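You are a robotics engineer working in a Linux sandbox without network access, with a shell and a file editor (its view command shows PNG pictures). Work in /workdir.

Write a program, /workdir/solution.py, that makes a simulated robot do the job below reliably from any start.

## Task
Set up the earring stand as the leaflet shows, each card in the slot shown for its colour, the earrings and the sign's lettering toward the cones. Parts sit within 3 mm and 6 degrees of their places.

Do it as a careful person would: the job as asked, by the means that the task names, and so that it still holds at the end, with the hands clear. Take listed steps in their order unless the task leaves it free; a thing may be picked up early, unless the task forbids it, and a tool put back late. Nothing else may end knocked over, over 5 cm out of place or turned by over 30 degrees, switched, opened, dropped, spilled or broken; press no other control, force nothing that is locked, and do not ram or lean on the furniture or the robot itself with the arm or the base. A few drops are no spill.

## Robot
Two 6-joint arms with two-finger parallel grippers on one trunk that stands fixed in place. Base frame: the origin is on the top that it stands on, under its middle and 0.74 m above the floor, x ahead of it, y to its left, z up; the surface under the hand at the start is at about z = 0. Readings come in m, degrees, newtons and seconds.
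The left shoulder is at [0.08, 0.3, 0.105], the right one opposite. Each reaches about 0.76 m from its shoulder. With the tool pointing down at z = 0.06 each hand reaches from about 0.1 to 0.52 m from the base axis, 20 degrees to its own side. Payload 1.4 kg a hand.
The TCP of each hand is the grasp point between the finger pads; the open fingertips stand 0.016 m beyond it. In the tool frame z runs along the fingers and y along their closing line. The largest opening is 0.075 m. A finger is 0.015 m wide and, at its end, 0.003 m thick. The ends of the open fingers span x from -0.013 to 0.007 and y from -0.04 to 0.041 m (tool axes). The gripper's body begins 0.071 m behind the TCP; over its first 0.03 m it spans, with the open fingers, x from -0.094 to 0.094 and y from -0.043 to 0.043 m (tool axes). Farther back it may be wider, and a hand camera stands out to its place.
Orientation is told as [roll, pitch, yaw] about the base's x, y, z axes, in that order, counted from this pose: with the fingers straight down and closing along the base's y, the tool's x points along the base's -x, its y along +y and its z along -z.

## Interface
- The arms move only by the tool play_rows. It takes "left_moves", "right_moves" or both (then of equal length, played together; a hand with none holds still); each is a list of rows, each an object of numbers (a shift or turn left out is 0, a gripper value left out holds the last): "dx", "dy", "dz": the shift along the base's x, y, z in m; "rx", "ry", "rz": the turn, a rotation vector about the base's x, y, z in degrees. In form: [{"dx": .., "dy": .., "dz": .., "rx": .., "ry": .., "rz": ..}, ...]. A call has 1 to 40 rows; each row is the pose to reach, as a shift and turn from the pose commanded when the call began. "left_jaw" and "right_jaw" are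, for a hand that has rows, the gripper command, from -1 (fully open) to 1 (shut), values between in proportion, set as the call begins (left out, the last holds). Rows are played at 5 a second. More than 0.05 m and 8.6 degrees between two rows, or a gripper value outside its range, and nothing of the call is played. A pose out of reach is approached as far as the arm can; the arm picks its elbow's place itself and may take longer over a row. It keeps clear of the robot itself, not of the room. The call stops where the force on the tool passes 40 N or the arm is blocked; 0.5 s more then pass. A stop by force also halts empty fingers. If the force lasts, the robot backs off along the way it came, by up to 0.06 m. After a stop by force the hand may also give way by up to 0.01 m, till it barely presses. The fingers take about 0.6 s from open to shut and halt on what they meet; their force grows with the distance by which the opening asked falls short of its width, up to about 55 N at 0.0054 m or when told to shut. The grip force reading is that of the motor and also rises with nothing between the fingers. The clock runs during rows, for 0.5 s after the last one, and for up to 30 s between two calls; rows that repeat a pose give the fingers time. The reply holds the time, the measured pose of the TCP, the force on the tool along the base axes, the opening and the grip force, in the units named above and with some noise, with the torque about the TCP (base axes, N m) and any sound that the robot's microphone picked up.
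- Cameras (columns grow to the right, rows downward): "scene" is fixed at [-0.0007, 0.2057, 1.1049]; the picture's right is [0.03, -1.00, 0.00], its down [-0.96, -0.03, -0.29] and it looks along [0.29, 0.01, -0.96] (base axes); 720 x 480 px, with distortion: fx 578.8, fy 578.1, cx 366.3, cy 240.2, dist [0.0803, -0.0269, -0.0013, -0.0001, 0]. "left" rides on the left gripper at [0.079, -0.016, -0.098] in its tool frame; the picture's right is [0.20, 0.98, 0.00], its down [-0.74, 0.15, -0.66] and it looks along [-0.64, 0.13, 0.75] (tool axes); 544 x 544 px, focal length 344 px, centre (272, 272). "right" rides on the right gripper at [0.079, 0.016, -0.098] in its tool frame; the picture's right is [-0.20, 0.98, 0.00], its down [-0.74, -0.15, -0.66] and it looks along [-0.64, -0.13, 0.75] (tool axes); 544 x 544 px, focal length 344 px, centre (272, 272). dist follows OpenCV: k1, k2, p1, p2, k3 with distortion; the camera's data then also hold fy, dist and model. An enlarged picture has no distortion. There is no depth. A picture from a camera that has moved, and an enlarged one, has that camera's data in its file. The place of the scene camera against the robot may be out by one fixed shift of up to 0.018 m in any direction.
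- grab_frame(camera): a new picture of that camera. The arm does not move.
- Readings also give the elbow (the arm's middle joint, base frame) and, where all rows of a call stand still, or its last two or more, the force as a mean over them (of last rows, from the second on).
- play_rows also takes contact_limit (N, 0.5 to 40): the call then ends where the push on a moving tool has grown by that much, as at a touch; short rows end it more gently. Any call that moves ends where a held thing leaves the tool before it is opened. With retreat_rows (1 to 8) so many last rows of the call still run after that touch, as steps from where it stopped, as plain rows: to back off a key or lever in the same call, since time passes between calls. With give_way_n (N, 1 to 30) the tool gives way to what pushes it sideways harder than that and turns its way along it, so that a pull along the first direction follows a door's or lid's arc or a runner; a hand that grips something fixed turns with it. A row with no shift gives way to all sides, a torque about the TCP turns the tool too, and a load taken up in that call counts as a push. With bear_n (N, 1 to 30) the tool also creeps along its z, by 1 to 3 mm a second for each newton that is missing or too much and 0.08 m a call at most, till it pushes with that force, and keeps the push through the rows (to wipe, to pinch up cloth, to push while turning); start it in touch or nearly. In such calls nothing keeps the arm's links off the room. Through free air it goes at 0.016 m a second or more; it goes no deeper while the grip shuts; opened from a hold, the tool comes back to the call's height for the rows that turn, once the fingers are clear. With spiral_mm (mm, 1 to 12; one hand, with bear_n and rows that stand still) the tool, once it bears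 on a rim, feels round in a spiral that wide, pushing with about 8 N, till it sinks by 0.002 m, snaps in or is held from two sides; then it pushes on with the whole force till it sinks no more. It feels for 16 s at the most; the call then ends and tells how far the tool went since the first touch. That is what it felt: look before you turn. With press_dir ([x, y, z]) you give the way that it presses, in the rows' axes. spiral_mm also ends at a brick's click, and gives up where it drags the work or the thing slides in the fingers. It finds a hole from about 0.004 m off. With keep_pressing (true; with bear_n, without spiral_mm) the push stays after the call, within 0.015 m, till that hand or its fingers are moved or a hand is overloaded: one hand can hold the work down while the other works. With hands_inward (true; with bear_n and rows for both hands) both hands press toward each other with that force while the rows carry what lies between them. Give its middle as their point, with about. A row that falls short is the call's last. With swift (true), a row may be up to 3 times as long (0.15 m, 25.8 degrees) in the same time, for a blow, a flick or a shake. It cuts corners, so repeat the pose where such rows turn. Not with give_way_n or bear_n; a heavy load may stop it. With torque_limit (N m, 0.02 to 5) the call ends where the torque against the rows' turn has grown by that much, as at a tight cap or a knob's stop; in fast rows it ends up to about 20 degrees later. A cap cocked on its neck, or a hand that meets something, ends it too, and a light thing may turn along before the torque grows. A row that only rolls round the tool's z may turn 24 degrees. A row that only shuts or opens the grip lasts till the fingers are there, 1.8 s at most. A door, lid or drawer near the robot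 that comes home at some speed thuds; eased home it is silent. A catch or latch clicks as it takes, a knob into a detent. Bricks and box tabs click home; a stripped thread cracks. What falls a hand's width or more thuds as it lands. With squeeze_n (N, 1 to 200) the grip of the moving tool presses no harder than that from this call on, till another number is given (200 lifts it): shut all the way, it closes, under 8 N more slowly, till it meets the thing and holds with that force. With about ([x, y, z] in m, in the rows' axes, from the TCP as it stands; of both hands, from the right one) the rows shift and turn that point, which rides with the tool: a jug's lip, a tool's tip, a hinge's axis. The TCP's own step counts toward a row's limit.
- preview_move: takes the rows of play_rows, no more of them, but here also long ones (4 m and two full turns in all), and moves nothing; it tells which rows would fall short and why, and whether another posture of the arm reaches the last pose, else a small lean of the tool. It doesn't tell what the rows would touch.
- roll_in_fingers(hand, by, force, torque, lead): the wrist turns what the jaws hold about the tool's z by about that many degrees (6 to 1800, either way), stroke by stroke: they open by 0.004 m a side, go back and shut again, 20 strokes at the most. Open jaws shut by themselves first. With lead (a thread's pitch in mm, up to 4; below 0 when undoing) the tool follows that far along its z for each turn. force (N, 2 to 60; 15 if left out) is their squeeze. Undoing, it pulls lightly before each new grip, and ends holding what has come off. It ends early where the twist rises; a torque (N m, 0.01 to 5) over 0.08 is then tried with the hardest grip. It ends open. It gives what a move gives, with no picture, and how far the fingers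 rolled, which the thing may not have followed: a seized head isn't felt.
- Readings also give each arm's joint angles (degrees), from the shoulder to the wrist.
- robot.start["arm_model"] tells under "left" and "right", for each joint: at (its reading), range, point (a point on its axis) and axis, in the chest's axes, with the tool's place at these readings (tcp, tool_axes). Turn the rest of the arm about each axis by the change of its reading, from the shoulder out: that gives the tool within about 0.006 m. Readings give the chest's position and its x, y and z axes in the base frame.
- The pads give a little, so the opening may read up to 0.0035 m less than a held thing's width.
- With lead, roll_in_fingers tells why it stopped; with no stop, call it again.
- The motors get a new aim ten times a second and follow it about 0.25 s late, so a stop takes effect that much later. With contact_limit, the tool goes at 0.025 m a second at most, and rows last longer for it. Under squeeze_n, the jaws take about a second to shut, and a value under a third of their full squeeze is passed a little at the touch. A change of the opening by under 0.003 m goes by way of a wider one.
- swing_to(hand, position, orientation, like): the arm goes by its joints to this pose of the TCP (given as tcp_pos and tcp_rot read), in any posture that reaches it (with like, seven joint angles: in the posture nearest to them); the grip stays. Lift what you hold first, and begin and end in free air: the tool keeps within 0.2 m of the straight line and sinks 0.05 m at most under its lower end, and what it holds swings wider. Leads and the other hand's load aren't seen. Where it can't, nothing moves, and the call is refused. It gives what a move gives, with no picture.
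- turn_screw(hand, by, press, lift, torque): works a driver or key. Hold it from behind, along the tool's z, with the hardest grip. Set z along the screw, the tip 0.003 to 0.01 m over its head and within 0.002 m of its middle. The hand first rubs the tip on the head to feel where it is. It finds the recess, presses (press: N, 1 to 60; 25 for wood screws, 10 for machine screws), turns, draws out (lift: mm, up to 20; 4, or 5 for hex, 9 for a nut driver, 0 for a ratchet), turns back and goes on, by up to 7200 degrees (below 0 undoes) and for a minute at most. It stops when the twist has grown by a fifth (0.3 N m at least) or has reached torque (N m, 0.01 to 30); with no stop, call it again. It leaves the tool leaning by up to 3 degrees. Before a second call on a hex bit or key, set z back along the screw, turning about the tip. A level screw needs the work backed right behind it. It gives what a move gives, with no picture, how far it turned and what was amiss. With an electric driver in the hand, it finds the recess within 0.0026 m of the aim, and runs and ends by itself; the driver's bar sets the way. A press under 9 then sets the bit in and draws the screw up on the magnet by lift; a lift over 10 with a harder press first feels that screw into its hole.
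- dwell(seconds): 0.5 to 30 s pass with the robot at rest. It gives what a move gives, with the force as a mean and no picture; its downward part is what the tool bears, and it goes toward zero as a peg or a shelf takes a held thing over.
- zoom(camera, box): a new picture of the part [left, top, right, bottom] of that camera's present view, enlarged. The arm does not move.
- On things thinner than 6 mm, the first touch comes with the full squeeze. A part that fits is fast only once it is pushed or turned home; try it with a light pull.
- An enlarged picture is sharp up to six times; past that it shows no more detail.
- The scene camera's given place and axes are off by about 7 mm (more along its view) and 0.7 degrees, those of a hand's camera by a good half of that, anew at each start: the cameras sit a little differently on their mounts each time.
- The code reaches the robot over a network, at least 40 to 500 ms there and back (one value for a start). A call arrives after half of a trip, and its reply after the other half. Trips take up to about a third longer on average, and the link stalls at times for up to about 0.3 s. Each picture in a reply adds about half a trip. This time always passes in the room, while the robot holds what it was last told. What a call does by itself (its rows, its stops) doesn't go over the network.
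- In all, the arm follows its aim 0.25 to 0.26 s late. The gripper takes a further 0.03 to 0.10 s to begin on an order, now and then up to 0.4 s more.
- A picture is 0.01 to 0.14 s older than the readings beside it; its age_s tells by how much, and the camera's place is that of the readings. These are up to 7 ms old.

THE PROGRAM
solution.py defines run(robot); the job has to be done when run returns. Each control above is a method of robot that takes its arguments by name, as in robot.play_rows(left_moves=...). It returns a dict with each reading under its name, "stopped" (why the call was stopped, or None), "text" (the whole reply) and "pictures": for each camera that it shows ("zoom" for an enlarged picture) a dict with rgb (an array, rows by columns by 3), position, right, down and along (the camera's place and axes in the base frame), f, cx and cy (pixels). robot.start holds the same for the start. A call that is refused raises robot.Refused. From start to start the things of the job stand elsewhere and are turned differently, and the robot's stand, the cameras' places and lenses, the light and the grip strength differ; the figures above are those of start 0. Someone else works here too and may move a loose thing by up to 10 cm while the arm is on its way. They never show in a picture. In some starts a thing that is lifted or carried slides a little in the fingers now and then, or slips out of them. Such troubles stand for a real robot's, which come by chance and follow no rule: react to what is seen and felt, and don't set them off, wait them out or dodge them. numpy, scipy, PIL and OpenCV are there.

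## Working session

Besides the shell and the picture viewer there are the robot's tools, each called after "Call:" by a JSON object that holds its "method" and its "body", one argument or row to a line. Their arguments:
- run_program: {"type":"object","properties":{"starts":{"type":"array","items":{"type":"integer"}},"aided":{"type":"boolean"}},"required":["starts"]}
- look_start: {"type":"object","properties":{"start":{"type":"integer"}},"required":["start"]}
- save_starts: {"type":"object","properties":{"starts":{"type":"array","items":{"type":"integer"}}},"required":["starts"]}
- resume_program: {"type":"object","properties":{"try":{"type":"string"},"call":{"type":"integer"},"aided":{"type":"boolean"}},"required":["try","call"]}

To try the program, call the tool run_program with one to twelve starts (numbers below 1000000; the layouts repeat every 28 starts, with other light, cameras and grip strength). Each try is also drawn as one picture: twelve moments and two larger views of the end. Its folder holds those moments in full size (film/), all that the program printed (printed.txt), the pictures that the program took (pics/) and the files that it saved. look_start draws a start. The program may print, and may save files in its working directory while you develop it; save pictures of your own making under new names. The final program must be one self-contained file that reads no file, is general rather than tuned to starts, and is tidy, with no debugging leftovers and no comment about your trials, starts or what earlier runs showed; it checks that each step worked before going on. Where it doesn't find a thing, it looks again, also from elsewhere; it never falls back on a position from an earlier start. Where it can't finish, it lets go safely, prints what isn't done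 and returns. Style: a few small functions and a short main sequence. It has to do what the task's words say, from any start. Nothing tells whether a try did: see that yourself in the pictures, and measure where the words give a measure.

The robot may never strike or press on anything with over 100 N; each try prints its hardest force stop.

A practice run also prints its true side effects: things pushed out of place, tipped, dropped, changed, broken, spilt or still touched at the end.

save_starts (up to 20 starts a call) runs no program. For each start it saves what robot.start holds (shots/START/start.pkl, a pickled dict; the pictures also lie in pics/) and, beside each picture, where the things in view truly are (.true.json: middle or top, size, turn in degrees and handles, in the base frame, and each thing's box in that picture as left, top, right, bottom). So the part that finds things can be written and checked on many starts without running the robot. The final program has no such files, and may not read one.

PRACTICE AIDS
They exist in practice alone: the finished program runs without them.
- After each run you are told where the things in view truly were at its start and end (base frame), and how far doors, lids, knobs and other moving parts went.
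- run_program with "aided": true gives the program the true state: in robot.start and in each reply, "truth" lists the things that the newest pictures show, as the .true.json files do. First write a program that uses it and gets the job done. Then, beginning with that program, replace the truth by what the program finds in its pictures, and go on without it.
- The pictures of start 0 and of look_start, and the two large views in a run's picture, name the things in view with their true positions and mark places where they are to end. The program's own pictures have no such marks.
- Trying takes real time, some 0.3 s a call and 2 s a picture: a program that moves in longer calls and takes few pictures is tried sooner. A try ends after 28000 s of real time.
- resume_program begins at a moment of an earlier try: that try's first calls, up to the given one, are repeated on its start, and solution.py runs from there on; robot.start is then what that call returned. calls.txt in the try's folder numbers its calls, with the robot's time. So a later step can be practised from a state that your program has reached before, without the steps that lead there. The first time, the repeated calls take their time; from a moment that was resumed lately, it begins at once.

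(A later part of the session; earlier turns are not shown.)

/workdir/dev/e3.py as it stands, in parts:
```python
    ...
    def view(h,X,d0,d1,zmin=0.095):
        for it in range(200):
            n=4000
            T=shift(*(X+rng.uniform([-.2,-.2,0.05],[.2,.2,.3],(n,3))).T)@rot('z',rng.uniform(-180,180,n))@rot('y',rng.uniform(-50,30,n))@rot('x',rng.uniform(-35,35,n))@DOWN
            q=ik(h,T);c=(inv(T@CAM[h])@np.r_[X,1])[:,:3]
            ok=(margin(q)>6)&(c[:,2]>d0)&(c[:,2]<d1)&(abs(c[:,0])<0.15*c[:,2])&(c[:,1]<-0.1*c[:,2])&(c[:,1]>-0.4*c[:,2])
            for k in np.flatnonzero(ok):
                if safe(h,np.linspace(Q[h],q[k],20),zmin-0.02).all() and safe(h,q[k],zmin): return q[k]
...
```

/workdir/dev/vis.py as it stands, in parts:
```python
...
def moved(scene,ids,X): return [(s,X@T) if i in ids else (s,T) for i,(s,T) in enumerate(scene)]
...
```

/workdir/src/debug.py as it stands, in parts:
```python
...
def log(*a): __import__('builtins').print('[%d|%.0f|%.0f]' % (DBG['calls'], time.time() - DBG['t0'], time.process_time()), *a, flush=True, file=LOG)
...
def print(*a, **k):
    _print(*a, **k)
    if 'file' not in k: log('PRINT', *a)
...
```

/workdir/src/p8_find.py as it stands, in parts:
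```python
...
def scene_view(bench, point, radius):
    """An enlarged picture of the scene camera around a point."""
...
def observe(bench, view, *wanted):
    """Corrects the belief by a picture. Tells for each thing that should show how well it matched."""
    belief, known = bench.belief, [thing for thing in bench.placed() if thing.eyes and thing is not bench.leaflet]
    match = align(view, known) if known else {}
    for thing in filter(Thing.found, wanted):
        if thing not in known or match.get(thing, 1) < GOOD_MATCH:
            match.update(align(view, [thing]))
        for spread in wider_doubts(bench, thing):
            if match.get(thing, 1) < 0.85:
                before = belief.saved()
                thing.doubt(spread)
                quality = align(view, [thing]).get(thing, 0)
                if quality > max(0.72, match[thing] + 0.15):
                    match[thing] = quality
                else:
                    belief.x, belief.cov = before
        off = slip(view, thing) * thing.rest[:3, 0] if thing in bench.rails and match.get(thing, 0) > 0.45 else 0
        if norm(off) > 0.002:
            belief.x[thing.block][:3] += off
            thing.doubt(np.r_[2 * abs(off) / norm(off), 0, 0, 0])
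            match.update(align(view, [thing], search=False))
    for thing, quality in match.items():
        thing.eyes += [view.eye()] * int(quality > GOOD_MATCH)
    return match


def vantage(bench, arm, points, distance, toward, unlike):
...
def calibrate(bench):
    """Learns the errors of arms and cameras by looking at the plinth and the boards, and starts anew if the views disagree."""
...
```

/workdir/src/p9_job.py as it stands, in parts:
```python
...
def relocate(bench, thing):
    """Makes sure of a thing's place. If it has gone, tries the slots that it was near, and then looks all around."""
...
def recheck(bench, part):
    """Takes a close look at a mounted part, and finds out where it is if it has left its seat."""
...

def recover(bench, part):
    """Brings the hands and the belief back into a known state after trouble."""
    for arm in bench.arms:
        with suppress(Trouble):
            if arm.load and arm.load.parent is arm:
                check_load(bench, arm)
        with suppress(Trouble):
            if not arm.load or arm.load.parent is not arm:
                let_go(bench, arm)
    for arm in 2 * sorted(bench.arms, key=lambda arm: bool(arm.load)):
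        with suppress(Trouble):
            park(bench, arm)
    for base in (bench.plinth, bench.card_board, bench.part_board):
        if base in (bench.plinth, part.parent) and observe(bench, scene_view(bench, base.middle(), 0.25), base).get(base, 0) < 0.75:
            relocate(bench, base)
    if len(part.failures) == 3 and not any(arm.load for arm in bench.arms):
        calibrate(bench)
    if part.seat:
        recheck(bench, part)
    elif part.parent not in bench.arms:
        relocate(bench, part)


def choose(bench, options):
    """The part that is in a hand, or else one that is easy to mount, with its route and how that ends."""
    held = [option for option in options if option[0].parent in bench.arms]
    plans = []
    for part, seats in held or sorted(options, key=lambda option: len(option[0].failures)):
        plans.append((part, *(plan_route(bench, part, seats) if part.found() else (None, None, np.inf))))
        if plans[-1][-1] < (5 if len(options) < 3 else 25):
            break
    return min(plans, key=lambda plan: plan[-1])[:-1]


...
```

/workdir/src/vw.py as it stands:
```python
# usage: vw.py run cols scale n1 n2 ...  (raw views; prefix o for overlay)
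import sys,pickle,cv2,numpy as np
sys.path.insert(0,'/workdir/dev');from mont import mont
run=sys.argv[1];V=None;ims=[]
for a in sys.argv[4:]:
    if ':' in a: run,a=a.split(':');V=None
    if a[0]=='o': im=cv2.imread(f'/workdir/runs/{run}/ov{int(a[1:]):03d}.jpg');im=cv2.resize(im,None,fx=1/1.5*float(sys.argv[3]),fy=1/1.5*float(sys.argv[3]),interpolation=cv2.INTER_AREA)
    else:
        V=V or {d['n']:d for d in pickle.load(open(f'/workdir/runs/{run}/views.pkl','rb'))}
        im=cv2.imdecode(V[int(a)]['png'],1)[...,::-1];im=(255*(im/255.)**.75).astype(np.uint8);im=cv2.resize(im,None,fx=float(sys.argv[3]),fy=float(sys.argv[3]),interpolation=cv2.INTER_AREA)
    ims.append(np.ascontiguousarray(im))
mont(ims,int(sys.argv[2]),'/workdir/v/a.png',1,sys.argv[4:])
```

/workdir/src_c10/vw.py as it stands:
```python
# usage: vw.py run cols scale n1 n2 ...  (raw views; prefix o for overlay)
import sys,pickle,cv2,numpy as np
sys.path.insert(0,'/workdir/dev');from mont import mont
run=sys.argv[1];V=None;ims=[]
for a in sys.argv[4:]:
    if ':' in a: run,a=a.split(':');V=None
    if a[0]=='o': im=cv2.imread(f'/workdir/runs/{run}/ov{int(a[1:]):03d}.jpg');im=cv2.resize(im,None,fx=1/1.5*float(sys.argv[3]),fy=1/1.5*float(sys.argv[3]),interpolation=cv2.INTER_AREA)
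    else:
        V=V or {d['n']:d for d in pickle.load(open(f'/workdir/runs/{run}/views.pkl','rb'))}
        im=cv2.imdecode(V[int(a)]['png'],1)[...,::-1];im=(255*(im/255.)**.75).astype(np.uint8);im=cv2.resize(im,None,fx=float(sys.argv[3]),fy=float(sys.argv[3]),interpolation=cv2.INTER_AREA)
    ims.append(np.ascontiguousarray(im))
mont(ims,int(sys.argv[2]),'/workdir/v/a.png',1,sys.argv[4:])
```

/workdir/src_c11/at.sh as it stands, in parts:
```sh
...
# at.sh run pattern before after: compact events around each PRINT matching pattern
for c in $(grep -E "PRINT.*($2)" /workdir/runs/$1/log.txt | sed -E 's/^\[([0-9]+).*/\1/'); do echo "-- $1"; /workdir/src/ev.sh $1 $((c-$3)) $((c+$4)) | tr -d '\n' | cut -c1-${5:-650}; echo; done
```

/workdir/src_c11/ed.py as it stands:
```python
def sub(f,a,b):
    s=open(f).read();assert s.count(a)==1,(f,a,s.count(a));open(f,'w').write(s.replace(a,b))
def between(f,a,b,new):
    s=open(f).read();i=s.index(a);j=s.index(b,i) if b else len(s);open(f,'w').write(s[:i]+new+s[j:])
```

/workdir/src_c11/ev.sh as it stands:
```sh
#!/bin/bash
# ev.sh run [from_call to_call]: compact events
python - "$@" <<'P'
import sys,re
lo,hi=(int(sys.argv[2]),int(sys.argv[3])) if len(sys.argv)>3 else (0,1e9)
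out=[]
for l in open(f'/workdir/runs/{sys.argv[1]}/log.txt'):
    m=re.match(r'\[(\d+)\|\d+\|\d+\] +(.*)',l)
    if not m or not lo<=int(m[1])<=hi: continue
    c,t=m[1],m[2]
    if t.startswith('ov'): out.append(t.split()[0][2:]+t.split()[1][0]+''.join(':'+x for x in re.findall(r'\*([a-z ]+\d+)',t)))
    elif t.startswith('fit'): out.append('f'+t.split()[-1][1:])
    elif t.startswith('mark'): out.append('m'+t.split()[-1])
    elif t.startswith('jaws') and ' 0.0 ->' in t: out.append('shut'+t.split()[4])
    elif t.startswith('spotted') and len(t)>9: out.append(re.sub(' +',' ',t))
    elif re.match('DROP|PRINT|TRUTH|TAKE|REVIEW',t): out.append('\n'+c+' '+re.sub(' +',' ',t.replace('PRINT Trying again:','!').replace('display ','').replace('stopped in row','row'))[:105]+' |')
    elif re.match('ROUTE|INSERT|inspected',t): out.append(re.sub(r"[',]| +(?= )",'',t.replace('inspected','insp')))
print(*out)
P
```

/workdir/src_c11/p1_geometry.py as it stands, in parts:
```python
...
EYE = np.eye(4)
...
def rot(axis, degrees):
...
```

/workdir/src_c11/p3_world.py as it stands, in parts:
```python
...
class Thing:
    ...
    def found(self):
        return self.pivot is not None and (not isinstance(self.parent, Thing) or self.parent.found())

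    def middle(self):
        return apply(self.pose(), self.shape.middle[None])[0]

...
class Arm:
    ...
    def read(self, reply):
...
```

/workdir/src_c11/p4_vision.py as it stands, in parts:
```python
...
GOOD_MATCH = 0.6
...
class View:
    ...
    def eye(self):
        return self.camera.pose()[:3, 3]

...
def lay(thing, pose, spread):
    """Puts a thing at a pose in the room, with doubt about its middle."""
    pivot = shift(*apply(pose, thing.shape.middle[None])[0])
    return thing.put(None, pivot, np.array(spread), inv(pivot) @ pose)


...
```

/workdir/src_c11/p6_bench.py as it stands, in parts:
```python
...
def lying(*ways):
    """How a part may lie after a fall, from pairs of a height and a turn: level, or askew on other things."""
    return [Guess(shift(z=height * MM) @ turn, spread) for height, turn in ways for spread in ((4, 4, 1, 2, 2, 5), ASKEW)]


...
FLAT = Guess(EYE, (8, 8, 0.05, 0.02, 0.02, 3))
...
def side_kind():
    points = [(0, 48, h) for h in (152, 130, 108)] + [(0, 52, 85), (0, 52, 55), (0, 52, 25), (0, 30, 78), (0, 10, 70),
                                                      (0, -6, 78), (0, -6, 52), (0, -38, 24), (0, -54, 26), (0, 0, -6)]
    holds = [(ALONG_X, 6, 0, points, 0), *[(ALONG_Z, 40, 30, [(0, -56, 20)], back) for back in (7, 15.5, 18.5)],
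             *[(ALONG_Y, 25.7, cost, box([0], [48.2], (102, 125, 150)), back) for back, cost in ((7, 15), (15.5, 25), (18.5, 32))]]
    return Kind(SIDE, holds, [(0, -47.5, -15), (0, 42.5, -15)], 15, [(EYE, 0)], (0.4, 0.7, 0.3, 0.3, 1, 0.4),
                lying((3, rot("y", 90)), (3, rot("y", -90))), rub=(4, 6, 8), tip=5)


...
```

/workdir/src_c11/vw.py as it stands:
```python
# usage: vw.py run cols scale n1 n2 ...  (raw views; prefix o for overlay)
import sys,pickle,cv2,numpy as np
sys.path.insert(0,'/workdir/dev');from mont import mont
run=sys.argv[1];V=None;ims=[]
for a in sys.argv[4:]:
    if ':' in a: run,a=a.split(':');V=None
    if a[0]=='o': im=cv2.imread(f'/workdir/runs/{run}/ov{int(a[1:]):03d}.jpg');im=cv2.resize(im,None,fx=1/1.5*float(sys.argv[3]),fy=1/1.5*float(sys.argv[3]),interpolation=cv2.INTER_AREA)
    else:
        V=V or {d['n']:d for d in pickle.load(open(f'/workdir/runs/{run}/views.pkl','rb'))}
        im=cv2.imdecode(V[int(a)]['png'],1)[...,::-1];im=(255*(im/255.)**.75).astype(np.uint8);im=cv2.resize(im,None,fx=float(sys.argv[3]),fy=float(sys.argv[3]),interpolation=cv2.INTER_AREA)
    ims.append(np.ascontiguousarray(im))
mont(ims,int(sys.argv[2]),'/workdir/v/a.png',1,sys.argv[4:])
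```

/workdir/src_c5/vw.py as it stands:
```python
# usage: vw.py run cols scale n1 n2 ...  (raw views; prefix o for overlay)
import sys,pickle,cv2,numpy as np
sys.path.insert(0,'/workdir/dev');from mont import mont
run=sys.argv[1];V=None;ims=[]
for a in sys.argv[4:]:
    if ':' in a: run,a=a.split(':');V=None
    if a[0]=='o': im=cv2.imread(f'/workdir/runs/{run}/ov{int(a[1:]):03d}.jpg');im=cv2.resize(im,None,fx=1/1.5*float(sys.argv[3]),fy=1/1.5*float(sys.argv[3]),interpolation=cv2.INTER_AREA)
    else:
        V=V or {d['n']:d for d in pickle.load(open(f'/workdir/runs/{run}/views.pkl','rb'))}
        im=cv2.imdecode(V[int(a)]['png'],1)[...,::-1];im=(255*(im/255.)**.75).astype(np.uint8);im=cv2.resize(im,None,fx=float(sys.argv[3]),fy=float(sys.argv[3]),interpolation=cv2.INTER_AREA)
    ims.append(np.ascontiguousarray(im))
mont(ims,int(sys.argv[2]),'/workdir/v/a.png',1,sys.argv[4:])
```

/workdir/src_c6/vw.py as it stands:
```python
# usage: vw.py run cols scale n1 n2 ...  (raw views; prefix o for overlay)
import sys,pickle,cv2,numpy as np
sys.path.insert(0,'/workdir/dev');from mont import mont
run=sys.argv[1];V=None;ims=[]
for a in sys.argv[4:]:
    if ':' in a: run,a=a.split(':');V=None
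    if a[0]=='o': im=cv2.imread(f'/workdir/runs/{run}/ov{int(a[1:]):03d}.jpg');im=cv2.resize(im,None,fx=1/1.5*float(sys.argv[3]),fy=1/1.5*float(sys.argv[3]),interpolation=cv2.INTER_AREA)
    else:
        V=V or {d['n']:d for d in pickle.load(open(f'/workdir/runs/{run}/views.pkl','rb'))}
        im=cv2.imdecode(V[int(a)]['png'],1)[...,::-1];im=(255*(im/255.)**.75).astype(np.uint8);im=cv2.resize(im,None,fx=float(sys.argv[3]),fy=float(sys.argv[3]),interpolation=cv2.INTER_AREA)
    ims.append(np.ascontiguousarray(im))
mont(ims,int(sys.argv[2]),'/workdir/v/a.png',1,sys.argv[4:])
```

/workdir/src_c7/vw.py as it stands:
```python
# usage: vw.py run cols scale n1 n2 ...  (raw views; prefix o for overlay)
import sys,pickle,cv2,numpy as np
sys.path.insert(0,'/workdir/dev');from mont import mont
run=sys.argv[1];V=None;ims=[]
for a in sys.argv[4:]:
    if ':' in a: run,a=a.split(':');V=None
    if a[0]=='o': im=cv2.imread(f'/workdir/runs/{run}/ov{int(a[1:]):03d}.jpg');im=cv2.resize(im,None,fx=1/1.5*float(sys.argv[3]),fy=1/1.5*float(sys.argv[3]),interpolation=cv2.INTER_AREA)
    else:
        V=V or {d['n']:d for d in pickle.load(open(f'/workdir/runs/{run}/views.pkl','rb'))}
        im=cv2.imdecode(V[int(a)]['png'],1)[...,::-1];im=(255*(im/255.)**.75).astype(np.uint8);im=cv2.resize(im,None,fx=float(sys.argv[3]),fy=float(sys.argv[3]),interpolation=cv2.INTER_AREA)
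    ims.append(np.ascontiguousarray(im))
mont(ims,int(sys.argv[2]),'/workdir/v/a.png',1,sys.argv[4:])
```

```bash
cd /workdir/src; sed -n '/^def plan_slides/,/^def plan_route/p' p5_plan.py; ./ev.sh 027_start240 222 270 | cut -c1-250; ./ev.sh 027_start230 55 140 | cut -c1-700; sed -n '/^def search/,/^def calibrate/p' p8_find.py
```

```text
def plan_slides(bench, part):
    """Level shifts that nothing bars, and their costs: it is good to end in the open, where a hand can grip the part."""
    points = apply(part.pose(), rng.choice(part.shape.grid, 60))
    moves = apply(rot("z", np.arange(0, 360, 15)), box(np.arange(0, 0.125, 0.01), [0], [0]))
    gaps = distances(bench, points + moves[..., None, :] + [0, 0, 0.004], part).min(2)
    moves = moves[:, 2:][np.logical_and.accumulate(gaps > min(0, gaps[0, 0]) - 0.001, axis=1)[:, 2:]]
    moves = rng.permutation(moves)[:60]
    room = distances(bench, points + moves[:, None] + [0, 0, 0.02], part, bench.table).min(1).clip(0, 0.08)
    reach = norm(abs(part.middle() + moves)[:, :2] - [0.06, 0.3], axis=1)
    grip = part.kind.grips
    grip = pick(grip, rng.permutation(np.flatnonzero((part.pose() @ grip.pose)[:, 2, 2] < -0.3))[:400])
    choice = [sum(np.isfinite(pose_costs(bench, arm, part, grip, shift(*move + [0, 0, 0.002]) @ part.pose(), lift(part))).sum()
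                  for arm in bench.arms) for move in moves]
    return moves, 2 * (abs(reach - 0.3) - 0.07).clip(0, None) - room + 1 / (np.array(choice) + 2) + 0.02 * rng.random(len(moves))


def plan_drag(bench, part, arm, moves, costs, count=40000):
    """A pose in which the shut fingers touch the top of a part, a shift by which they can draw it, and the cost."""
    if not len(moves):
        return (np.inf,) * 4
    eye, back = part.middle() + [0, 0, 50], inv(part.pose())
    rays = apply(part.pose(), part.shape.middle + 0.85 * (rng.choice(part.shape.grid, count) - part.shape.middle)) - eye
    tops = eye + part.shape.cast(apply(back, eye[None])[0], rays @ back[:3, :3].T)[0].clip(0, 2)[:, None] * rays
    heading, slant, roll = rng.uniform(0, (360, 85, 360), (count, 3)).T
    poses = shift(*tops.T) @ rot("z", heading) @ rot("y", slant) @ rot("z", roll) @ DOWN @ shift(z=-0.017)
    which = rng.integers(len(moves), size=count)
    moves, costs = moves[which], costs[which] + slant / 2000 + norm(tops - part.middle(), axis=1) / 3
    moves[:, 2] = -(distances(bench, tops + moves, part) - np.min(part.shape.high - part.shape.low)).clip(0, 0.025)
    q = arm.solve(np.array([shift(*(share * moves + [0, 0, 0.007]).T) @ poses for share in (0, 0.3, 0.65, 1)]))
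    k = np.flatnonzero(joint_room(q).min(0) > 4)[:6000]
    for postures, skip in zip(q, ([], [part], [part], [part])):
        k = k[gauge(bench, arm, skip=[*skip, bench.other(arm)])(postures[k], 0) > 0.003] if len(k) else k
    return min(((costs[i], arm, poses[i], moves[i]) for i in k), key=lambda plan: plan[0], default=(np.inf,) * 4)


def spare_seats(bench, part, count=8):
    """Free, level places on the table or a board where the part could stand for a while."""
    low, high = part.shape.low, part.shape.high
    poses = shift(*rng.uniform((0.12, -0.4), (0.45, 0.55), (600, 2)).T, rng.choice([0, 0.009], 600)) @ rot("z", rng.uniform(0, 360, 600))
    poses = poses[norm(abs(poses[:, :2, 3]) - [0.06, 0.3], axis=1) > 0.18]
    poses = poses[distances(bench, apply(poses, box(*np.c_[low, high][:2], [-0.003])), part).max(1) < 0]
    around = box(*[np.arange(a - 0.02, b + 0.025, 0.008) for a, b in zip(low[:2], high)], [0.004])
    return [Seat(inv(bench.plinth.pose()) @ pose, spare=True) for pose in poses[distances(bench, apply(poses, around), part).min(1) > 0][:count]]


def promising_grips(bench, arm, part, seats):
    """A choice of grips for one hand, the costs to begin and to end with each, and how it ends."""
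    def best(count, *costs):
        return np.unique([np.argsort(cost + 3 * rng.random(len(cost)))[:count] for cost in costs])

    grip = part.kind.grips
    if part.parent:
        grip = pick(grip, grip.cost < MAKESHIFT)
    if part.parent is arm:
        grip = Grip(*map(np.concatenate, zip(grip, pick(Grip(inv(part.pose()) @ arm.pose(), np.array(arm.width), np.array(0)), None))))
    start = np.full(len(grip.pose), np.inf)
    if part.parent is arm:
        start[-1] = 0
    elif part.parent not in bench.arms:
        start = pose_costs(bench, arm, part, grip, part.pose(), lift(part)) + grip.cost + failure_costs(arm, part, grip)
    k = best(3000 // len(part.kind.turns), start, grip.cost)
    grip, start = pick(grip, k), start[k]
    end, choices = seat_costs(bench, arm, part, grip, seats)
    grip, end = grip._replace(cost=grip.cost + failure_costs(arm, part, grip)), end + failure_costs(arm, part, grip)
    k = np.union1d(best(50, start, end + grip.cost, grip.cost), np.argmin(start + end))
    return pick(grip, k), start[k], end[k], [choices[i] for i in k]


def plan_route(bench, part, seats):
82r:side96 ROUTE side None inf 
224 PRINT DRAG side [ 45.1 -132. 17.7] yaw -157 up -0.14 | shut0.1 83r:side86 
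229 PRINT DRAGGED to [ 93.6 -118.9 17.6] | 
229 ! no way to its place was found for the side | 
234 TRUTH stepped side [0.053, -0.13, 0.016] -160.0 98 [0.0, 0.033] | 84s:plin49 85r:plin44 86r:plin66 insp plinth False [249.8 -80.1 19.4] yaw 19 up 1.00 87s f.30 88s f.44 89l f.72 spotted plinth [249.2 -80.7 19.4] yaw 20 up 1.00 90r:plin57:leaf100 
256 PRINT LOOSEN | 96r:plin75:leaf95 f.52 97s f.55 98s f.23 99s f.32 100s f.44 101s f.21 102s f.21
23s f.00 f.85 spotted cone [ 459.6 -339.5 26.4] yaw 64 up 1.00 cone [ 576. -216.8 27. ] yaw 25 up 1.00 24r:cone75:leaf100 f.89 spotted cone [ 455.1 -335.7 35.3] yaw -176 up 1.00 25r:cone83:leaf100 f.70 spotted cone [ 578.2 -216.9 23.4] yaw 116 up 1.00 26r:cone95:leaf100 27r:cone77:leaf85 f.92 spotted cone [ 577.4 -214.4 24.7] yaw 92 up 1.00 28r:cone84:leaf100 ROUTE side None inf ROUTE side [left] 2.4 
69 TAKE side left at [ 0. -54. 26.] z [ 0. 0.3 -1. ] x [-0. -1. -0.3] | 29l:side85 shut5.6 30l:side74 INSERT side 
77 DROP side at [441.6 138.2 143.2] 35 54 | shut0.0 
79 ! test drop | 31s:plin85 
83 TRUTH stepped side [0.447, 0.43, 0.112] 0.0 0 [0.011, 0.212] | 
83 TRUTH stepped side [0.43, 0.135, 0.103] -98.0 4 [-0.001, 0.207] | 32s f.52 33r f.26 34s f.78 spotted side [411.1 361.2 61.5] yaw -180 up -0.38 35l:side12:leaf75 f.31 36s f.37 37s f.75 spotted side [414.1 355.7 54.9] yaw -180 up -0.42 38l:side17:leaf66 f.37 39s f.67 spotted side [ 371. -224.6 89.2] yaw -0 up 0.12 40r:side46:leaf99 f.47 41l f.34 42s f.50 43s f.38 44s f.33 45s f.80 spotted side [ 382. -224.8 63.5] yaw 0 up -0.43 46r:side13:leaf100 f.16 47s f.54 48s f.78 spotted side [431. 310.5 19.3] yaw 0 up -0.77 49l:side28:leaf100 f.81 spotted side [432.1 309.3 19.3] yaw 0 up -0.71 50l:side33 f.31 51l f.57 52r f.45 53s f.00 54s f.38 55l f.00 56r f.00 57l f.26 
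134 ! NotFound('not found: side') | 
134 PRINT SKIPPED side | 
134 PRINT Giving up: structure | 
136 PRINT Not done: side, side, rail, rail, cone, cone, sign, yellow card, blue card, orange card, black card |
def search(bench, things, middle, spread, radius):
    """Looks for things till each has been spotted in one picture and then seen plainly from close by."""
    wide, spotted, unlike, near_misses = looks(bench, middle, spread, radius), [], [], []
    try:
        for count in range(16 + 10 * len(things)):
            if count % 10 == 9 and not things[0].kind:
                loosen(bench)
            if spotted:
                spotted = spotted[1:] + verify_spot(bench, spotted[0], unlike, near_misses)
            else:
                view = next(wide)
                observe(bench, view)
                spotted = spot(view, [thing for thing in things if not thing.found()])
            if not spotted and all(thing.found() for thing in things):
                return
    finally:
        for thing in spotted:
            thing.pivot = None
    raise NotFound("not found: " + ", ".join(thing.name for thing in things if not thing.found()))


def fence_off(bench, unseen):
    """Keeps the arms off the trunk, the walls and the next table, and above the height of whatever hasn't been seen yet."""
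    if bench.card_board.found():
        x, y = bench.card_board.pose()[:2, 3] / MM
        blocks = [((x + 395, 999), ALL, ALL), (ALL, (y + 880, 999), ALL), (ALL, (-999, y - 330), (0, 80))]
    else:
        blocks = [((660, 999), ALL, ALL), (ALL, (520, 999), ALL)]
    blocks += [((near, 999), ALL, (-99, height)) for near, height in ((-999, 0), (130, 70), (380, 250)) if height <= unseen]
    trunk = [lathe([(30, 0), (30, 1000)]), box((-120, 20), (-200, 200), (0, 60)), box((-300, -20), (-85, 85), (0, 500))]
    bench.fence.shape = Shape((None, [box(*block) for block in blocks] + trunk))


def wake(bench, arm):
    """Learns from the fingers how the camera sits on the hand, and draws the arm up and back."""
    backdrop = Thing(bench.belief, "backdrop", Shape((GREY, [box(ALL, ALL, (300, 310))]))).put(arm, EYE, np.zeros(6))
    align(View(bench.robot.start["pictures"][arm.name], arm.camera, arm.fingers + [backdrop], []), arm.fingers)
    for goal in (arm.q + [0, -25, 20, -2, 0, 0], np.array([0, -25, 85, 70, 0, 0])):
        path = straight(arm.q, goal)
        follow(bench, arm, path, np.full(len(path), 0.03))


def calibrate(bench):
```

```bash
cd /workdir/src; python vw.py 027_start240 4 1 o33 o34 o35 o44 o84 o85 o86 o90; grep -h "PRINT.*plinth" -B4 ../runs/026_start195/log.txt | grep " ov" | cut -c1-150; grep -n "GOOD_MATCH =\|GOOD_MATCH," p*.py | head -3; sed -n '/^def outline/,/^def coarse_fit/p' p4_vision.py; sed -n '/^def verify_spot/,/^def search/p' p8_find.py
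```

```text
[491|819|94]   ov162 left plin76 card77 side90 rail69 *cone89 cone96 gree37 pink90 rel [ 3.5 -6.4 35.3  0.6 -0.9  1.6]
[492|821|94]   ov163 scene *plin40 card86 part100 side99 side93 rail73 rail86 sign100 yell42 blue27 oran35 blac79 red 100 gree40 pink71 rel [ 3.5 -6.4
[530|914|103]   ov177 scene *plin62 card100 part90 side93 side94 rail65 rail81 sign100 yell44 blue37 oran39 blac77 red 100 whit100 rel [ 3.6  2.1 34.6
[532|917|103]   ov178 left plin66 side33 side84 rail72 *cone86 red 97 whit94 gree91 rel [ 0.7 -0.6 19.6 -0.5  0.  -0. ]
[533|918|104]   ov179 scene *plin60 card100 part91 side89 side98 rail68 rail84 sign100 yell35 blue21 oran29 blac79 red 100 whit100 rel [ 0.7 -0.6 19.6
p4_vision.py:6:GOOD_MATCH = 0.6
def outline(view, scene, things, step=7):
    """Points on those edges of the things that should show in the picture."""
    points, directions, owners = [], [], []
    for index, thing in enumerate(things):
        T, edges = scene[thing], thing.shape.edges
        first, second = [((inv(T)[:3, 3] - edges[:, 0]) * edges[:, k]).sum(1) > 0 for k in (2, 3)]
        edges = edges[np.where((edges[:, 2] * edges[:, 3]).sum(1) < 0.8, first | second, first != second)]
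        a, b = apply(T, edges[:, 0]), apply(T, edges[:, 1])
        counts = (3 * norm(b - a, axis=1) * view.f / np.maximum((a + b)[:, 2] / 2, 0.1) / step).astype(int) + 1
        k = np.repeat(np.arange(len(counts)), counts)
        share = (np.arange(len(k)) - (np.cumsum(counts) - counts)[k] + 0.5) / counts[k]
        points.append(a[k] + share[:, None] * (b - a)[k])
        directions.append((b - a)[k] / counts[k, None])
        owners.append(np.full(len(k), index))
    P, D, owners = np.vstack(points), np.vstack(directions), np.concatenate(owners)
    normals = (D[:, :2] * P[:, 2:] - P[:, :2] * D[:, 2:])[:, ::-1] * [1, -1]
    lengths = norm(normals, axis=1) + 1e-12
    run = np.cumsum(view.f * lengths / np.maximum(P[:, 2], 0.02) ** 2) // step
    edges = Edges(P, view.project(P), normals / lengths[:, None], owners)
    edges = some(edges, (P[:, 2] > 0.02) & view.inside(edges.pixels, 3) & (np.diff(run, prepend=0) > 0))
    depth, colour, normal = [np.split(v, 2) for v in view.render(scene, astride(edges, 0.05))]
    with np.errstate(invalid="ignore"):
        crease = (abs(depth[0] - depth[1]) > MM) | ((normal[0] * normal[1]).sum(1) < 0.8)
    alike = (colour[0] == colour[1]).all(1)
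    front = (crease | ~alike) & (abs(np.minimum(*depth) - edges.points[:, 2]) < MM)
    edges, alike = some(edges, front), alike[front]
    alone = np.equal(*np.split(view.render(scene, astride(edges, 3))[1], 2)).all(1)
    return some(edges, (alone | ~alike) & ~view.blocked(apply(view.camera.pose(), edges.points), 0.003))


def some(edges, which):
    return Edges(*[column[which] for column in edges])


def astride(edges, pixels):
    return np.vstack([edges.pixels + pixels * edges.normals, edges.pixels - pixels * edges.normals])


def stress_hue(logs):
    return logs @ np.float32(2 * np.eye(3) - 1 / 3)


def contrast(view, scene, edges, pixels):
    """The step in log colour to expect across each edge point, whatever the shading; what is unknown counts as grey."""
    a, b = np.split(np.log(view.render(scene, astride(edges, pixels))[1] + 15), 2)
    hue = np.nan_to_num(a - a.mean(1, keepdims=True)) - np.nan_to_num(b - b.mean(1, keepdims=True))
    light = np.nan_to_num((a - b).mean(1, keepdims=True))
    return 2 * hue + light - np.clip(light, -0.25, 0.25)


def sensitivity(view, things, edges, root):
    """How each edge point moves and turns, and its edge shifts in the picture, with the belief's modes."""
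    back, own = adjoint(inv(view.camera.pose())), view.camera.motion()
    motion = np.array([back @ (thing.motion() - own) @ root for thing in things])[edges.owners]
    P = edges.points
    across = np.c_[edges.normals, -(edges.normals * P[:, :2]).sum(1) / P[:, 2]] * view.f / P[:, 2:]
    return motion, np.einsum("nk,nkm->nm", np.c_[across, np.cross(P, across)], motion)


def agreement(seen, expected):
    """How well steps in log colour agree with the expected ones, from about 0 to 1."""
    size = norm(expected, axis=-1)
    sure = np.clip(size / 0.5 - 0.3, 0, 1)
    strength = np.sqrt(np.einsum("...k,...k", seen, seen))
    along = np.einsum("...nk,nk->...n", seen, (expected / (size[:, None] + 1e-9)).astype(np.float32))
    return sure * np.maximum(along, -0.05) / (strength + 0.15 + 0.2 * size) + (1 - sure) * 0.4 * strength / (strength + 0.2)


def coarse_fit(view, scene, things, edges, root):
def verify_spot(bench, thing, unlike, near_misses):
    """Looks at a spotted thing from close by. If it isn't plainly there, tries to spot it anew and gives it back in a list."""
    view, before = close_view(bench, thing, unlike), bench.belief.saved()
    match = observe(bench, view, *dict.fromkeys((thing, bench.leaflet))).get(thing, 0)
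    earlier = sum(norm(place - thing.middle()) < 0.015 for place in near_misses)
    if match >= max(0.84 - 0.06 * earlier, 0.7) and not overlaps(view, thing, thing.pose()):
        return []
    near_misses += [thing.middle()] * int(match > GOOD_MATCH)
    guess, thing.pivot = Guess(thing.pose(), thing.rests[0].spread), None
    if not thing.kind:
        bench.belief.x, bench.belief.cov = before
    return spot(view, [thing], [guess])


def search(bench, things, middle, spread, radius):
```

View /workdir/v/a.png

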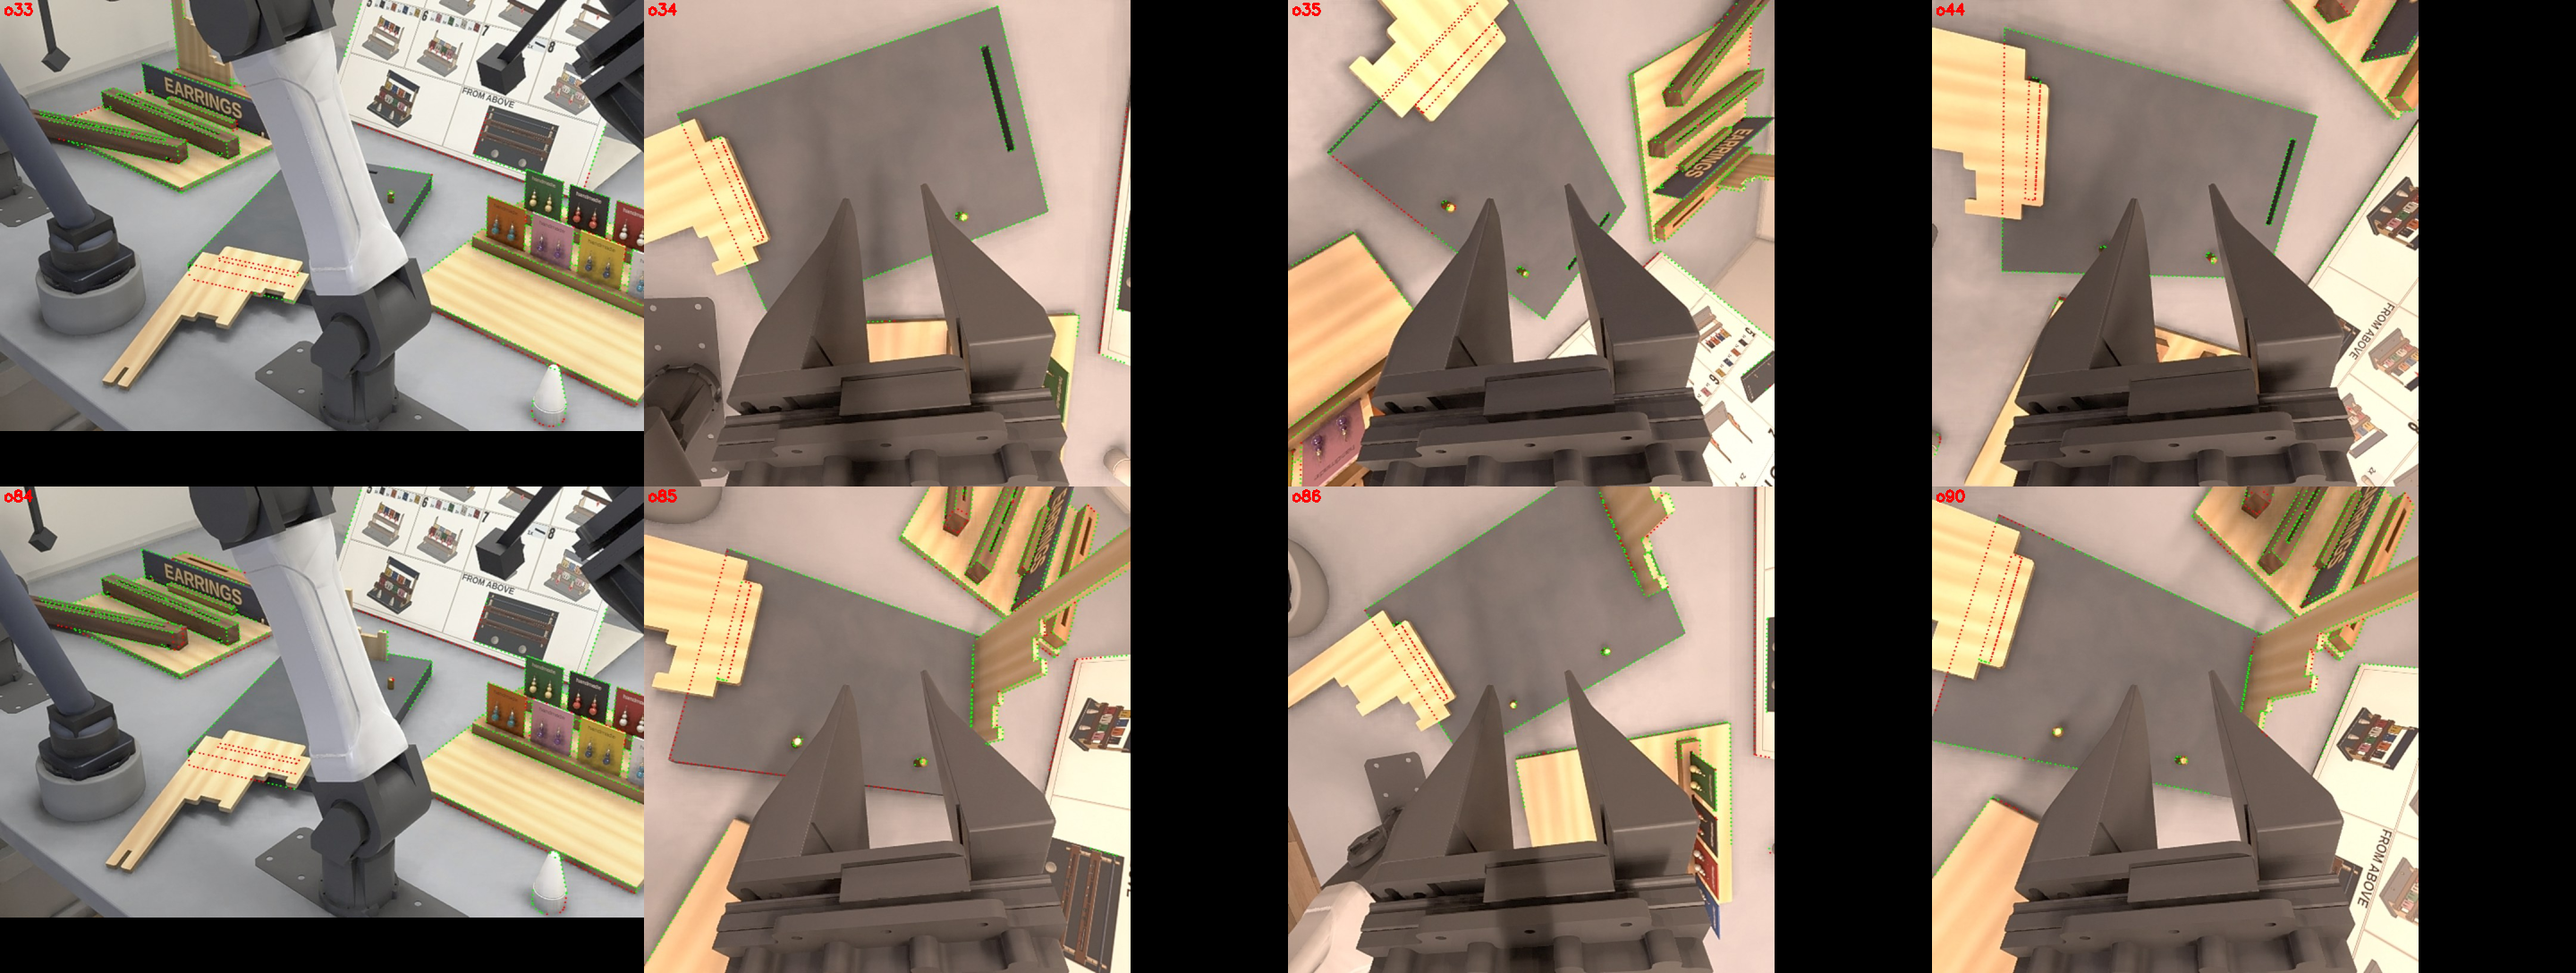

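```bash
cd /workdir/src; python - <<'E'
exec(open('ed.py').read())
f='p9_job.py'
between(f,"    for base in (bench.plinth, bench.card_board, bench.part_board):\n        if base in","def choose(",'''    lost = not part.found()
    if lost:
        relocate(bench, part)
    for base in (bench.plinth, bench.card_board, bench.part_board):
        if base in (bench.plinth, part.parent):
            check_base(bench, base)
    if len(part.failures) == 3 and not any(arm.load for arm in bench.arms):
        calibrate(bench)
    if part.seat:
        recheck(bench, part)
    elif part.parent not in bench.arms and not lost:
        relocate(bench, part)


''')
sub(f,'''def recover(bench, part):''','''def check_base(bench, base):
    """Finds the plinth or a board anew if it has been moved. Till then its last place stays an obstacle."""
    pose = base.pose()
    try:
        if observe(bench, scene_view(bench, base.middle(), 0.25), base).get(base, 0) < 0.75:
            relocate(bench, base)
    finally:
        if not base.found():
            lay(base, pose, FLAT.spread)


def recover(bench, part):''')
sub('p8_find.py','''        thing.eyes += [view.eye()] * int(quality > GOOD_MATCH)
''','''        thing.eyes += [view.eye()] * int(quality > GOOD_MATCH)
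        if thing in bench.sides and thing.parent in match:
            match[thing.parent] = max(match[thing.parent], quality - 0.15)
''')
sub('p6_bench.py','lying((3, rot("y", 90)), (3, rot("y", -90))), rub','lying((3, rot("y", 90)), (3, rot("y", -90)), (15, EYE)), rub')
E
grep -n "^def lay" -A8 p*.py; for r in 224 243; do c=$(grep "DROP sign" ../runs/027_start$r/log.txt | head -1 | sed -E 's/^\[([0-9]+).*/\1/'); ./ev.sh 027_start$r $c $((c+190)) | grep -v TRUTH | cut -c1-260; done
```

```text
p4_vision.py:401:def lay(thing, pose, spread):
p4_vision.py-402-    """Puts a thing at a pose in the room, with doubt about its middle."""
p4_vision.py-403-    pivot = shift(*apply(pose, thing.shape.middle[None])[0])
p4_vision.py-404-    return thing.put(None, pivot, np.array(spread), inv(pivot) @ pose)
p4_vision.py-405-
p4_vision.py-406-
p4_vision.py-407-def shown(view, thing):
p4_vision.py-408-    """The share of a thing that is in the picture and not behind an arm."""
p4_vision.py-409-    points = apply(thing.pose(), thing.shape.grid)

569 DROP sign at [490.7 124.7 263.3] 86 109 | shut0.0 
571 ! test drop | 179s:plin84 
579 PRINT DRAG sign [510.3 248.6 19.5] yaw 87 up -0.78 | shut0.0 182l:sign97 
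584 PRINT DRAGGED to [430.1 248.7 -5.3] | 
584 ! no way to its place was found for the sign | 
594 PRINT DRAG sign [508.8 248.6 20.6] yaw -93 up 0.79 | shut0.0 186l:sign96 
599 PRINT DRAGGED to [432.1 269.3 -5.3] | 
599 ! no way to its place was found for the sign | 187s:plin86 188s f.95 spotted sign [508.9 248.6 20.8] yaw 87 up -0.78 189l:sign96:leaf100 ROUTE sign None inf 
610 PRINT DRAG sign [509.8 248.7 18.9] yaw 87 up -0.78 | shut0.0 190l:sign96 
616 PRINT DRAGGED to [422.3 225.5 -5.2] | 
616 ! no way to its place was found for the sign | 
624 TAKE sign left at [ 0. -19.5 24. ] z [ 0. 1. -0.] x [ 1. -0. -0.] | 194l:sign97 195l:sign100 shut46.8 
640 TAKE sign right at [120. 0. 40.] z [-1. 0. -0.3] x [ 0.3 -0. -1. ] | 199r:sign92 shut3.3 INSERT sign 200r:sign94 201s:plin91 202r:sign84 203s:plin96 204r:sign74 205s:plin92:sign96 206r:sign84 207s:plin91:sign88 208r:sign82 209s:plin95:sign94 
697 ! the sign didn't go in | 210r:sign78 
746 ! the sign didn't go in | 222r:sign80 223s:plin83 ROUTE sign [right] 18.4 INSERT sign 224r:sign85 225s:plin82 226r:sign82 227s:plin94

716 DROP sign at [487.2 376.1 150.7] 42 112 | shut0.9 
718 ! test drop | 207s:plin99 
727 PRINT DRAG sign [476.7 400.4 15.6] yaw -98 up -0.61 | shut0.0 210l:sign58 
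731 ! the sign isn't where it was | 211s:plin99 212l:sign97 insp sign True [476.7 400.2 15.5] yaw -98 up -0.61 ROUTE sign None inf 
739 PRINT DRAG sign [476.7 400.2 15.5] yaw -98 up -0.61 | shut0.0 213l:sign98 
744 PRINT DRAGGED to [499.9 487.2 0.9] | 
744 ! no way to its place was found for the sign | 
753 PRINT DRAG sign [470.4 406.3 15.3] yaw 88 up 0.75 | shut0.0 217l:sign100 
758 PRINT DRAGGED to [490.3 406.9 7.4] | 
758 ! no way to its place was found for the sign | 
768 PRINT DRAG sign [478.5 409.5 13.2] yaw -97 up -0.60 | shut0.0 221l:sign97 
774 PRINT DRAGGED to [493.4 384.3 -5.2] | 
774 ! no way to its place was found for the sign | 
783 PRINT DRAG sign [487. 403.2 5.6] yaw -92 up -0.23 | shut0.0 225l:sign100 
788 PRINT DRAGGED to [486.9 333.1 -1.6] | 
788 ! no way to its place was found for the sign | 
797 PRINT DRAG sign [483.5 363. 8.3] yaw -92 up -0.12 | shut0.1 229l:sign94 
802 PRINT DRAGGED to [493.8 391.9 3.2] | 
802 ! no way to its place was found for the sign | 
812 PRINT DRAG sign [492.2 371.8 1.9] yaw -93 up -0.00 | shut0.0 233l:sign100 
817 PRINT DRAGGED to [437.1 276.6 0.7] | 
817 ! no way to its place was found for the sign | 
826 TAKE sign left at [-40. -16.3 24. ] z [ 0. 1. -0.] x [-1. 0. 0.] | 237l:sign90 238l:sign92 shut46.8 
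839 PRINT SKIPPED sign | ROUTE cone [left] 2.7 
845 TAKE cone left at [ 0. 0. 29.5] z [ 0. 0. -1.] x [0.3 0.9 0. ] | 
856 DROP cone at [184. 149.1 62.9] 9 31 | shut8.5 
858 ! test drop | 244s:plin99 
866 TAKE cone right at [-4.4 -7.7 25.8] z [ 0.4 0.6 -0.7] x [-0.4 -0.6 -0.7] | 247r:cone81 248r:cone77 shut26.7 
876 DROP cone at [342.6 115.3 326.8] 66 113 | shut0.3 
878 ! test drop | 
```

```bash
cd /workdir/src; sed -n '/^\[64[6-9]/,/^\[675/p' ../runs/027_start224/log.txt | grep -v "TRUTH" | sed -E 's/\|[0-9]+\|[0-9]+\]/]/; s/ +/ /g' | cut -c1-170 | head -36; grep "TRUTH earring sign" ../runs/027_start224/log.txt | tail -3 | cut -c1-150; python vw.py 027_start224 4 1 o199 o202 o204 o205; for r in ../runs/02[4-7]*; do python - $r <<'E'
import sys,re
L=open(sys.argv[1]+'/log.txt').read()
out=[]
for m in re.finditer(r'INSERT (sign)(.*?)(?=INSERT|TAKE|RECOVER|\Z)',L,re.S): out.append(str(len(re.findall(r' (?:24|10) rub',m[2]))))
print(sys.argv[1][-3:]+':'+','.join(out),end=' ')
E
done
```

```text
[646] jaws l 74.0 -> 74.0 0.1
[647] l 5 follow err [-1.3 2. 1.9] F [-0.3, -0.2, -0.8] op 74.0 
[647] INSERT sign
[649] l 34 follow err [0.3 1.3 0.4] F [0.0, -1.0, -0.9] op 74.0 rel [146.6 -90.8 161.9 -20.3 16. -21.7] 
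[650] r 12 follow err [-0.2 -1. -4. ] F [-1.1, -0.4, -0.4] op 3.3 rel [ 7.9 -6. 57.8 -1.4 1.2 -2.7] 
[651] ov200 right side88 side100 *sign94 rel [11.2 -1.5 56.4 -2. -1.4 -4.9]
[652] ov201 scene *plin91 card98 part96 side92 side95 rail83 rail82 sign15 yell100 blue100 oran100 blac100 red 100 whit100 gree100 pink100 rel [11.2 -1.5 56.4 -2. -1.4 -4
[653] r 6 follow err [ 2.3 -1.6 4.4] F [-1.2, 0.3, 0.5] op 3.3 rel [ 1.2 4.4 30.2 0.6 0.1 -0.6] 
[654] ov202 right side12 *sign84 yell100 blue87 oran70 blac98 rel [ 1.3 6.4 30. 0.8 0.1 -0.9]
[655] ov203 scene *plin96 card98 part98 side60 side44 rail90 rail65 sign17 yell33 blue14 oran47 blac61 red 87 whit100 gree100 pink100 rel [ 1.3 6.4 30. 0.8 0.1 -0.9]
[656] r 2 glide err [1.9 0.6 4.6] F [0.5, 0.8, 1.3] op 3.3 rel [-0.3 5.4 30.2 0.7 0.7 -0.8] 
[657] r 1 glide err [ 3. -0.3 4.5] F [-0.2, 0.1, 1.4] op 3.3 rel [-0.4 4.4 29.7 0.7 0.6 -0.5] 
[658] r 10 rub err [4.1 0.5 7.8] F [0.4, -0.7, 0.9] op 3.4 rel [-1.7 5.5 22.6 1.4 1.2 -0.4] 
[659] r 1 glide err [ 1.5 -1.3 0.4] F [0.6, 0.4, 1.0] op 3.4 rel [-1.4 5.5 23.9 1.2 1. -0.4] 
[660] r 1 glide err [ 1.7 -0. 1.8] F [0.5, 0.7, 0.2] op 3.4 rel [ 0.3 3.8 25.7 0.3 0.2 -0.5] 
[661] r 1 glide err [ 2.5 -0.1 0.4] F [0.6, 0.2, 1.5] op 3.4 rel [-0.1 3.7 25.5 0.4 0.3 -0.4] 
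[662] r 24 rub err [3.4 1.4 6.2] F [0.3, 0.5, 0.7] op 3.4 rel [-2.3 5.3 21.2 1.3 1.3 -0.6] 
[663] r 1 glide err [ 1.1 -1.2 -0.9] F [-0.4, 0.0, 1.1] op 3.4 rel [-1.8 5.2 22.1 1.1 1. -0.6] 
[664] ov204 right side16 *sign74 yell100 blue100 oran80 blac9 rel [-2. 6.3 21.9 1.2 1. -1.1]
[665] ov205 scene *plin92 card96 part100 side40 side42 rail64 rail54 *sign96 yell50 blue14 oran59 blac0 red 73 whit64 gree31 pink6 rel [ 0. 5.4 5. 1.5 -4.7 -0.5]
[666] r 3 glide err [ 1.1 -1.3 -5.7] F [1.6, 1.1, 0.6] op 3.3 rel [ 1.5 1.6 16.7 -0.4 -0.8 -0.4] 
[667] r 1 glide err [-2.6 0.5 -2.4] F [0.3, -0.1, -0.5] op 3.3 rel [ 0.2 -3.7 21.3 -0.3 -0.1 0.7] 
[668] r 10 rub err [1.1 0.1 0.8] F [0.3, -1.2, 0.3] op 3.3 rel [-0.8 -0.4 14.4 0.4 0.4 0.4] 
[669] r 5 rub err [-0.4 0.9 4.1] F [0.9, -0.1, 1.1] op 3.3 rel [-1. 0.6 12.6 1.1 1. 0.3] 
[670] r 2 glide err [-0.1 -0.6 -4.8] F [0.7, 0.0, -0.7] op 3.3 rel [-0.5 -1.8 14.5 0.2 0.5 0.6] 
[671] r 2 glide err [-0.5 -0. -2.6] F [1.0, -0.6, -0.1] op 3.3 rel [ 1.1 0. 16.4 -0.5 -0.7 0.1] 
[672] r 1 glide err [ 0.4 -0.3 -2.8] F [0.3, 0.2, -0.8] op 3.3 rel [ 0.8 0.7 17.3 -0.4 -0.5 -0.1] 
[673] r 24 rub err [-1.5 -0.3 -1.1] F [-0.3, -1.0, 0.4] op 3.3 rel [ 0.4 -2. 8.9 0.2 0.2 0.3] 
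[674] r 5 rub err [-0.1 1.4 4.5] F [0.5, 0.1, 2.0] op 3.3 rel [-2. -0.8 7. 0.8 0.8 0.5] 
[675] r 2 glide err [-1.3 -0.7 -6.1] F [1.0, -0.6, 0.7] op 3.3 rel [-0.8 -2.4 6.4 0.3 0.2 0.6] 
[634|1652|209]       TRUTH earring sign [0.471, 0.248, 0.006] -93.0 90 [0.004, 0.008]
[637|1661|210]       TRUTH earring sign [0.576, 0.578, 0.029] -63.0 45 [0.008, 0.049]
[700|1803|217]       TRUTH earring sign [0.404, -0.296, 0.197] -180.0 1 [0.173, 0.222]
149:1 153:1 160:1 162:1 164:1 166:1 168:1 170:1 172:1 174:1 176:1 178:0,1 169:1 171:1 173:1 175:1 179:1 181:1 183:1 185:1 187:2 189:1 191:3 193:1 195:1 205:1 207:1 208:1 210:1 212:1 214:1 215:1 216:1 217:0,8,8 218:0,1 220:1 222:0,1 224:8,8,8,1 227:2 230: 233:1 235:0,1 240: 243: 
```

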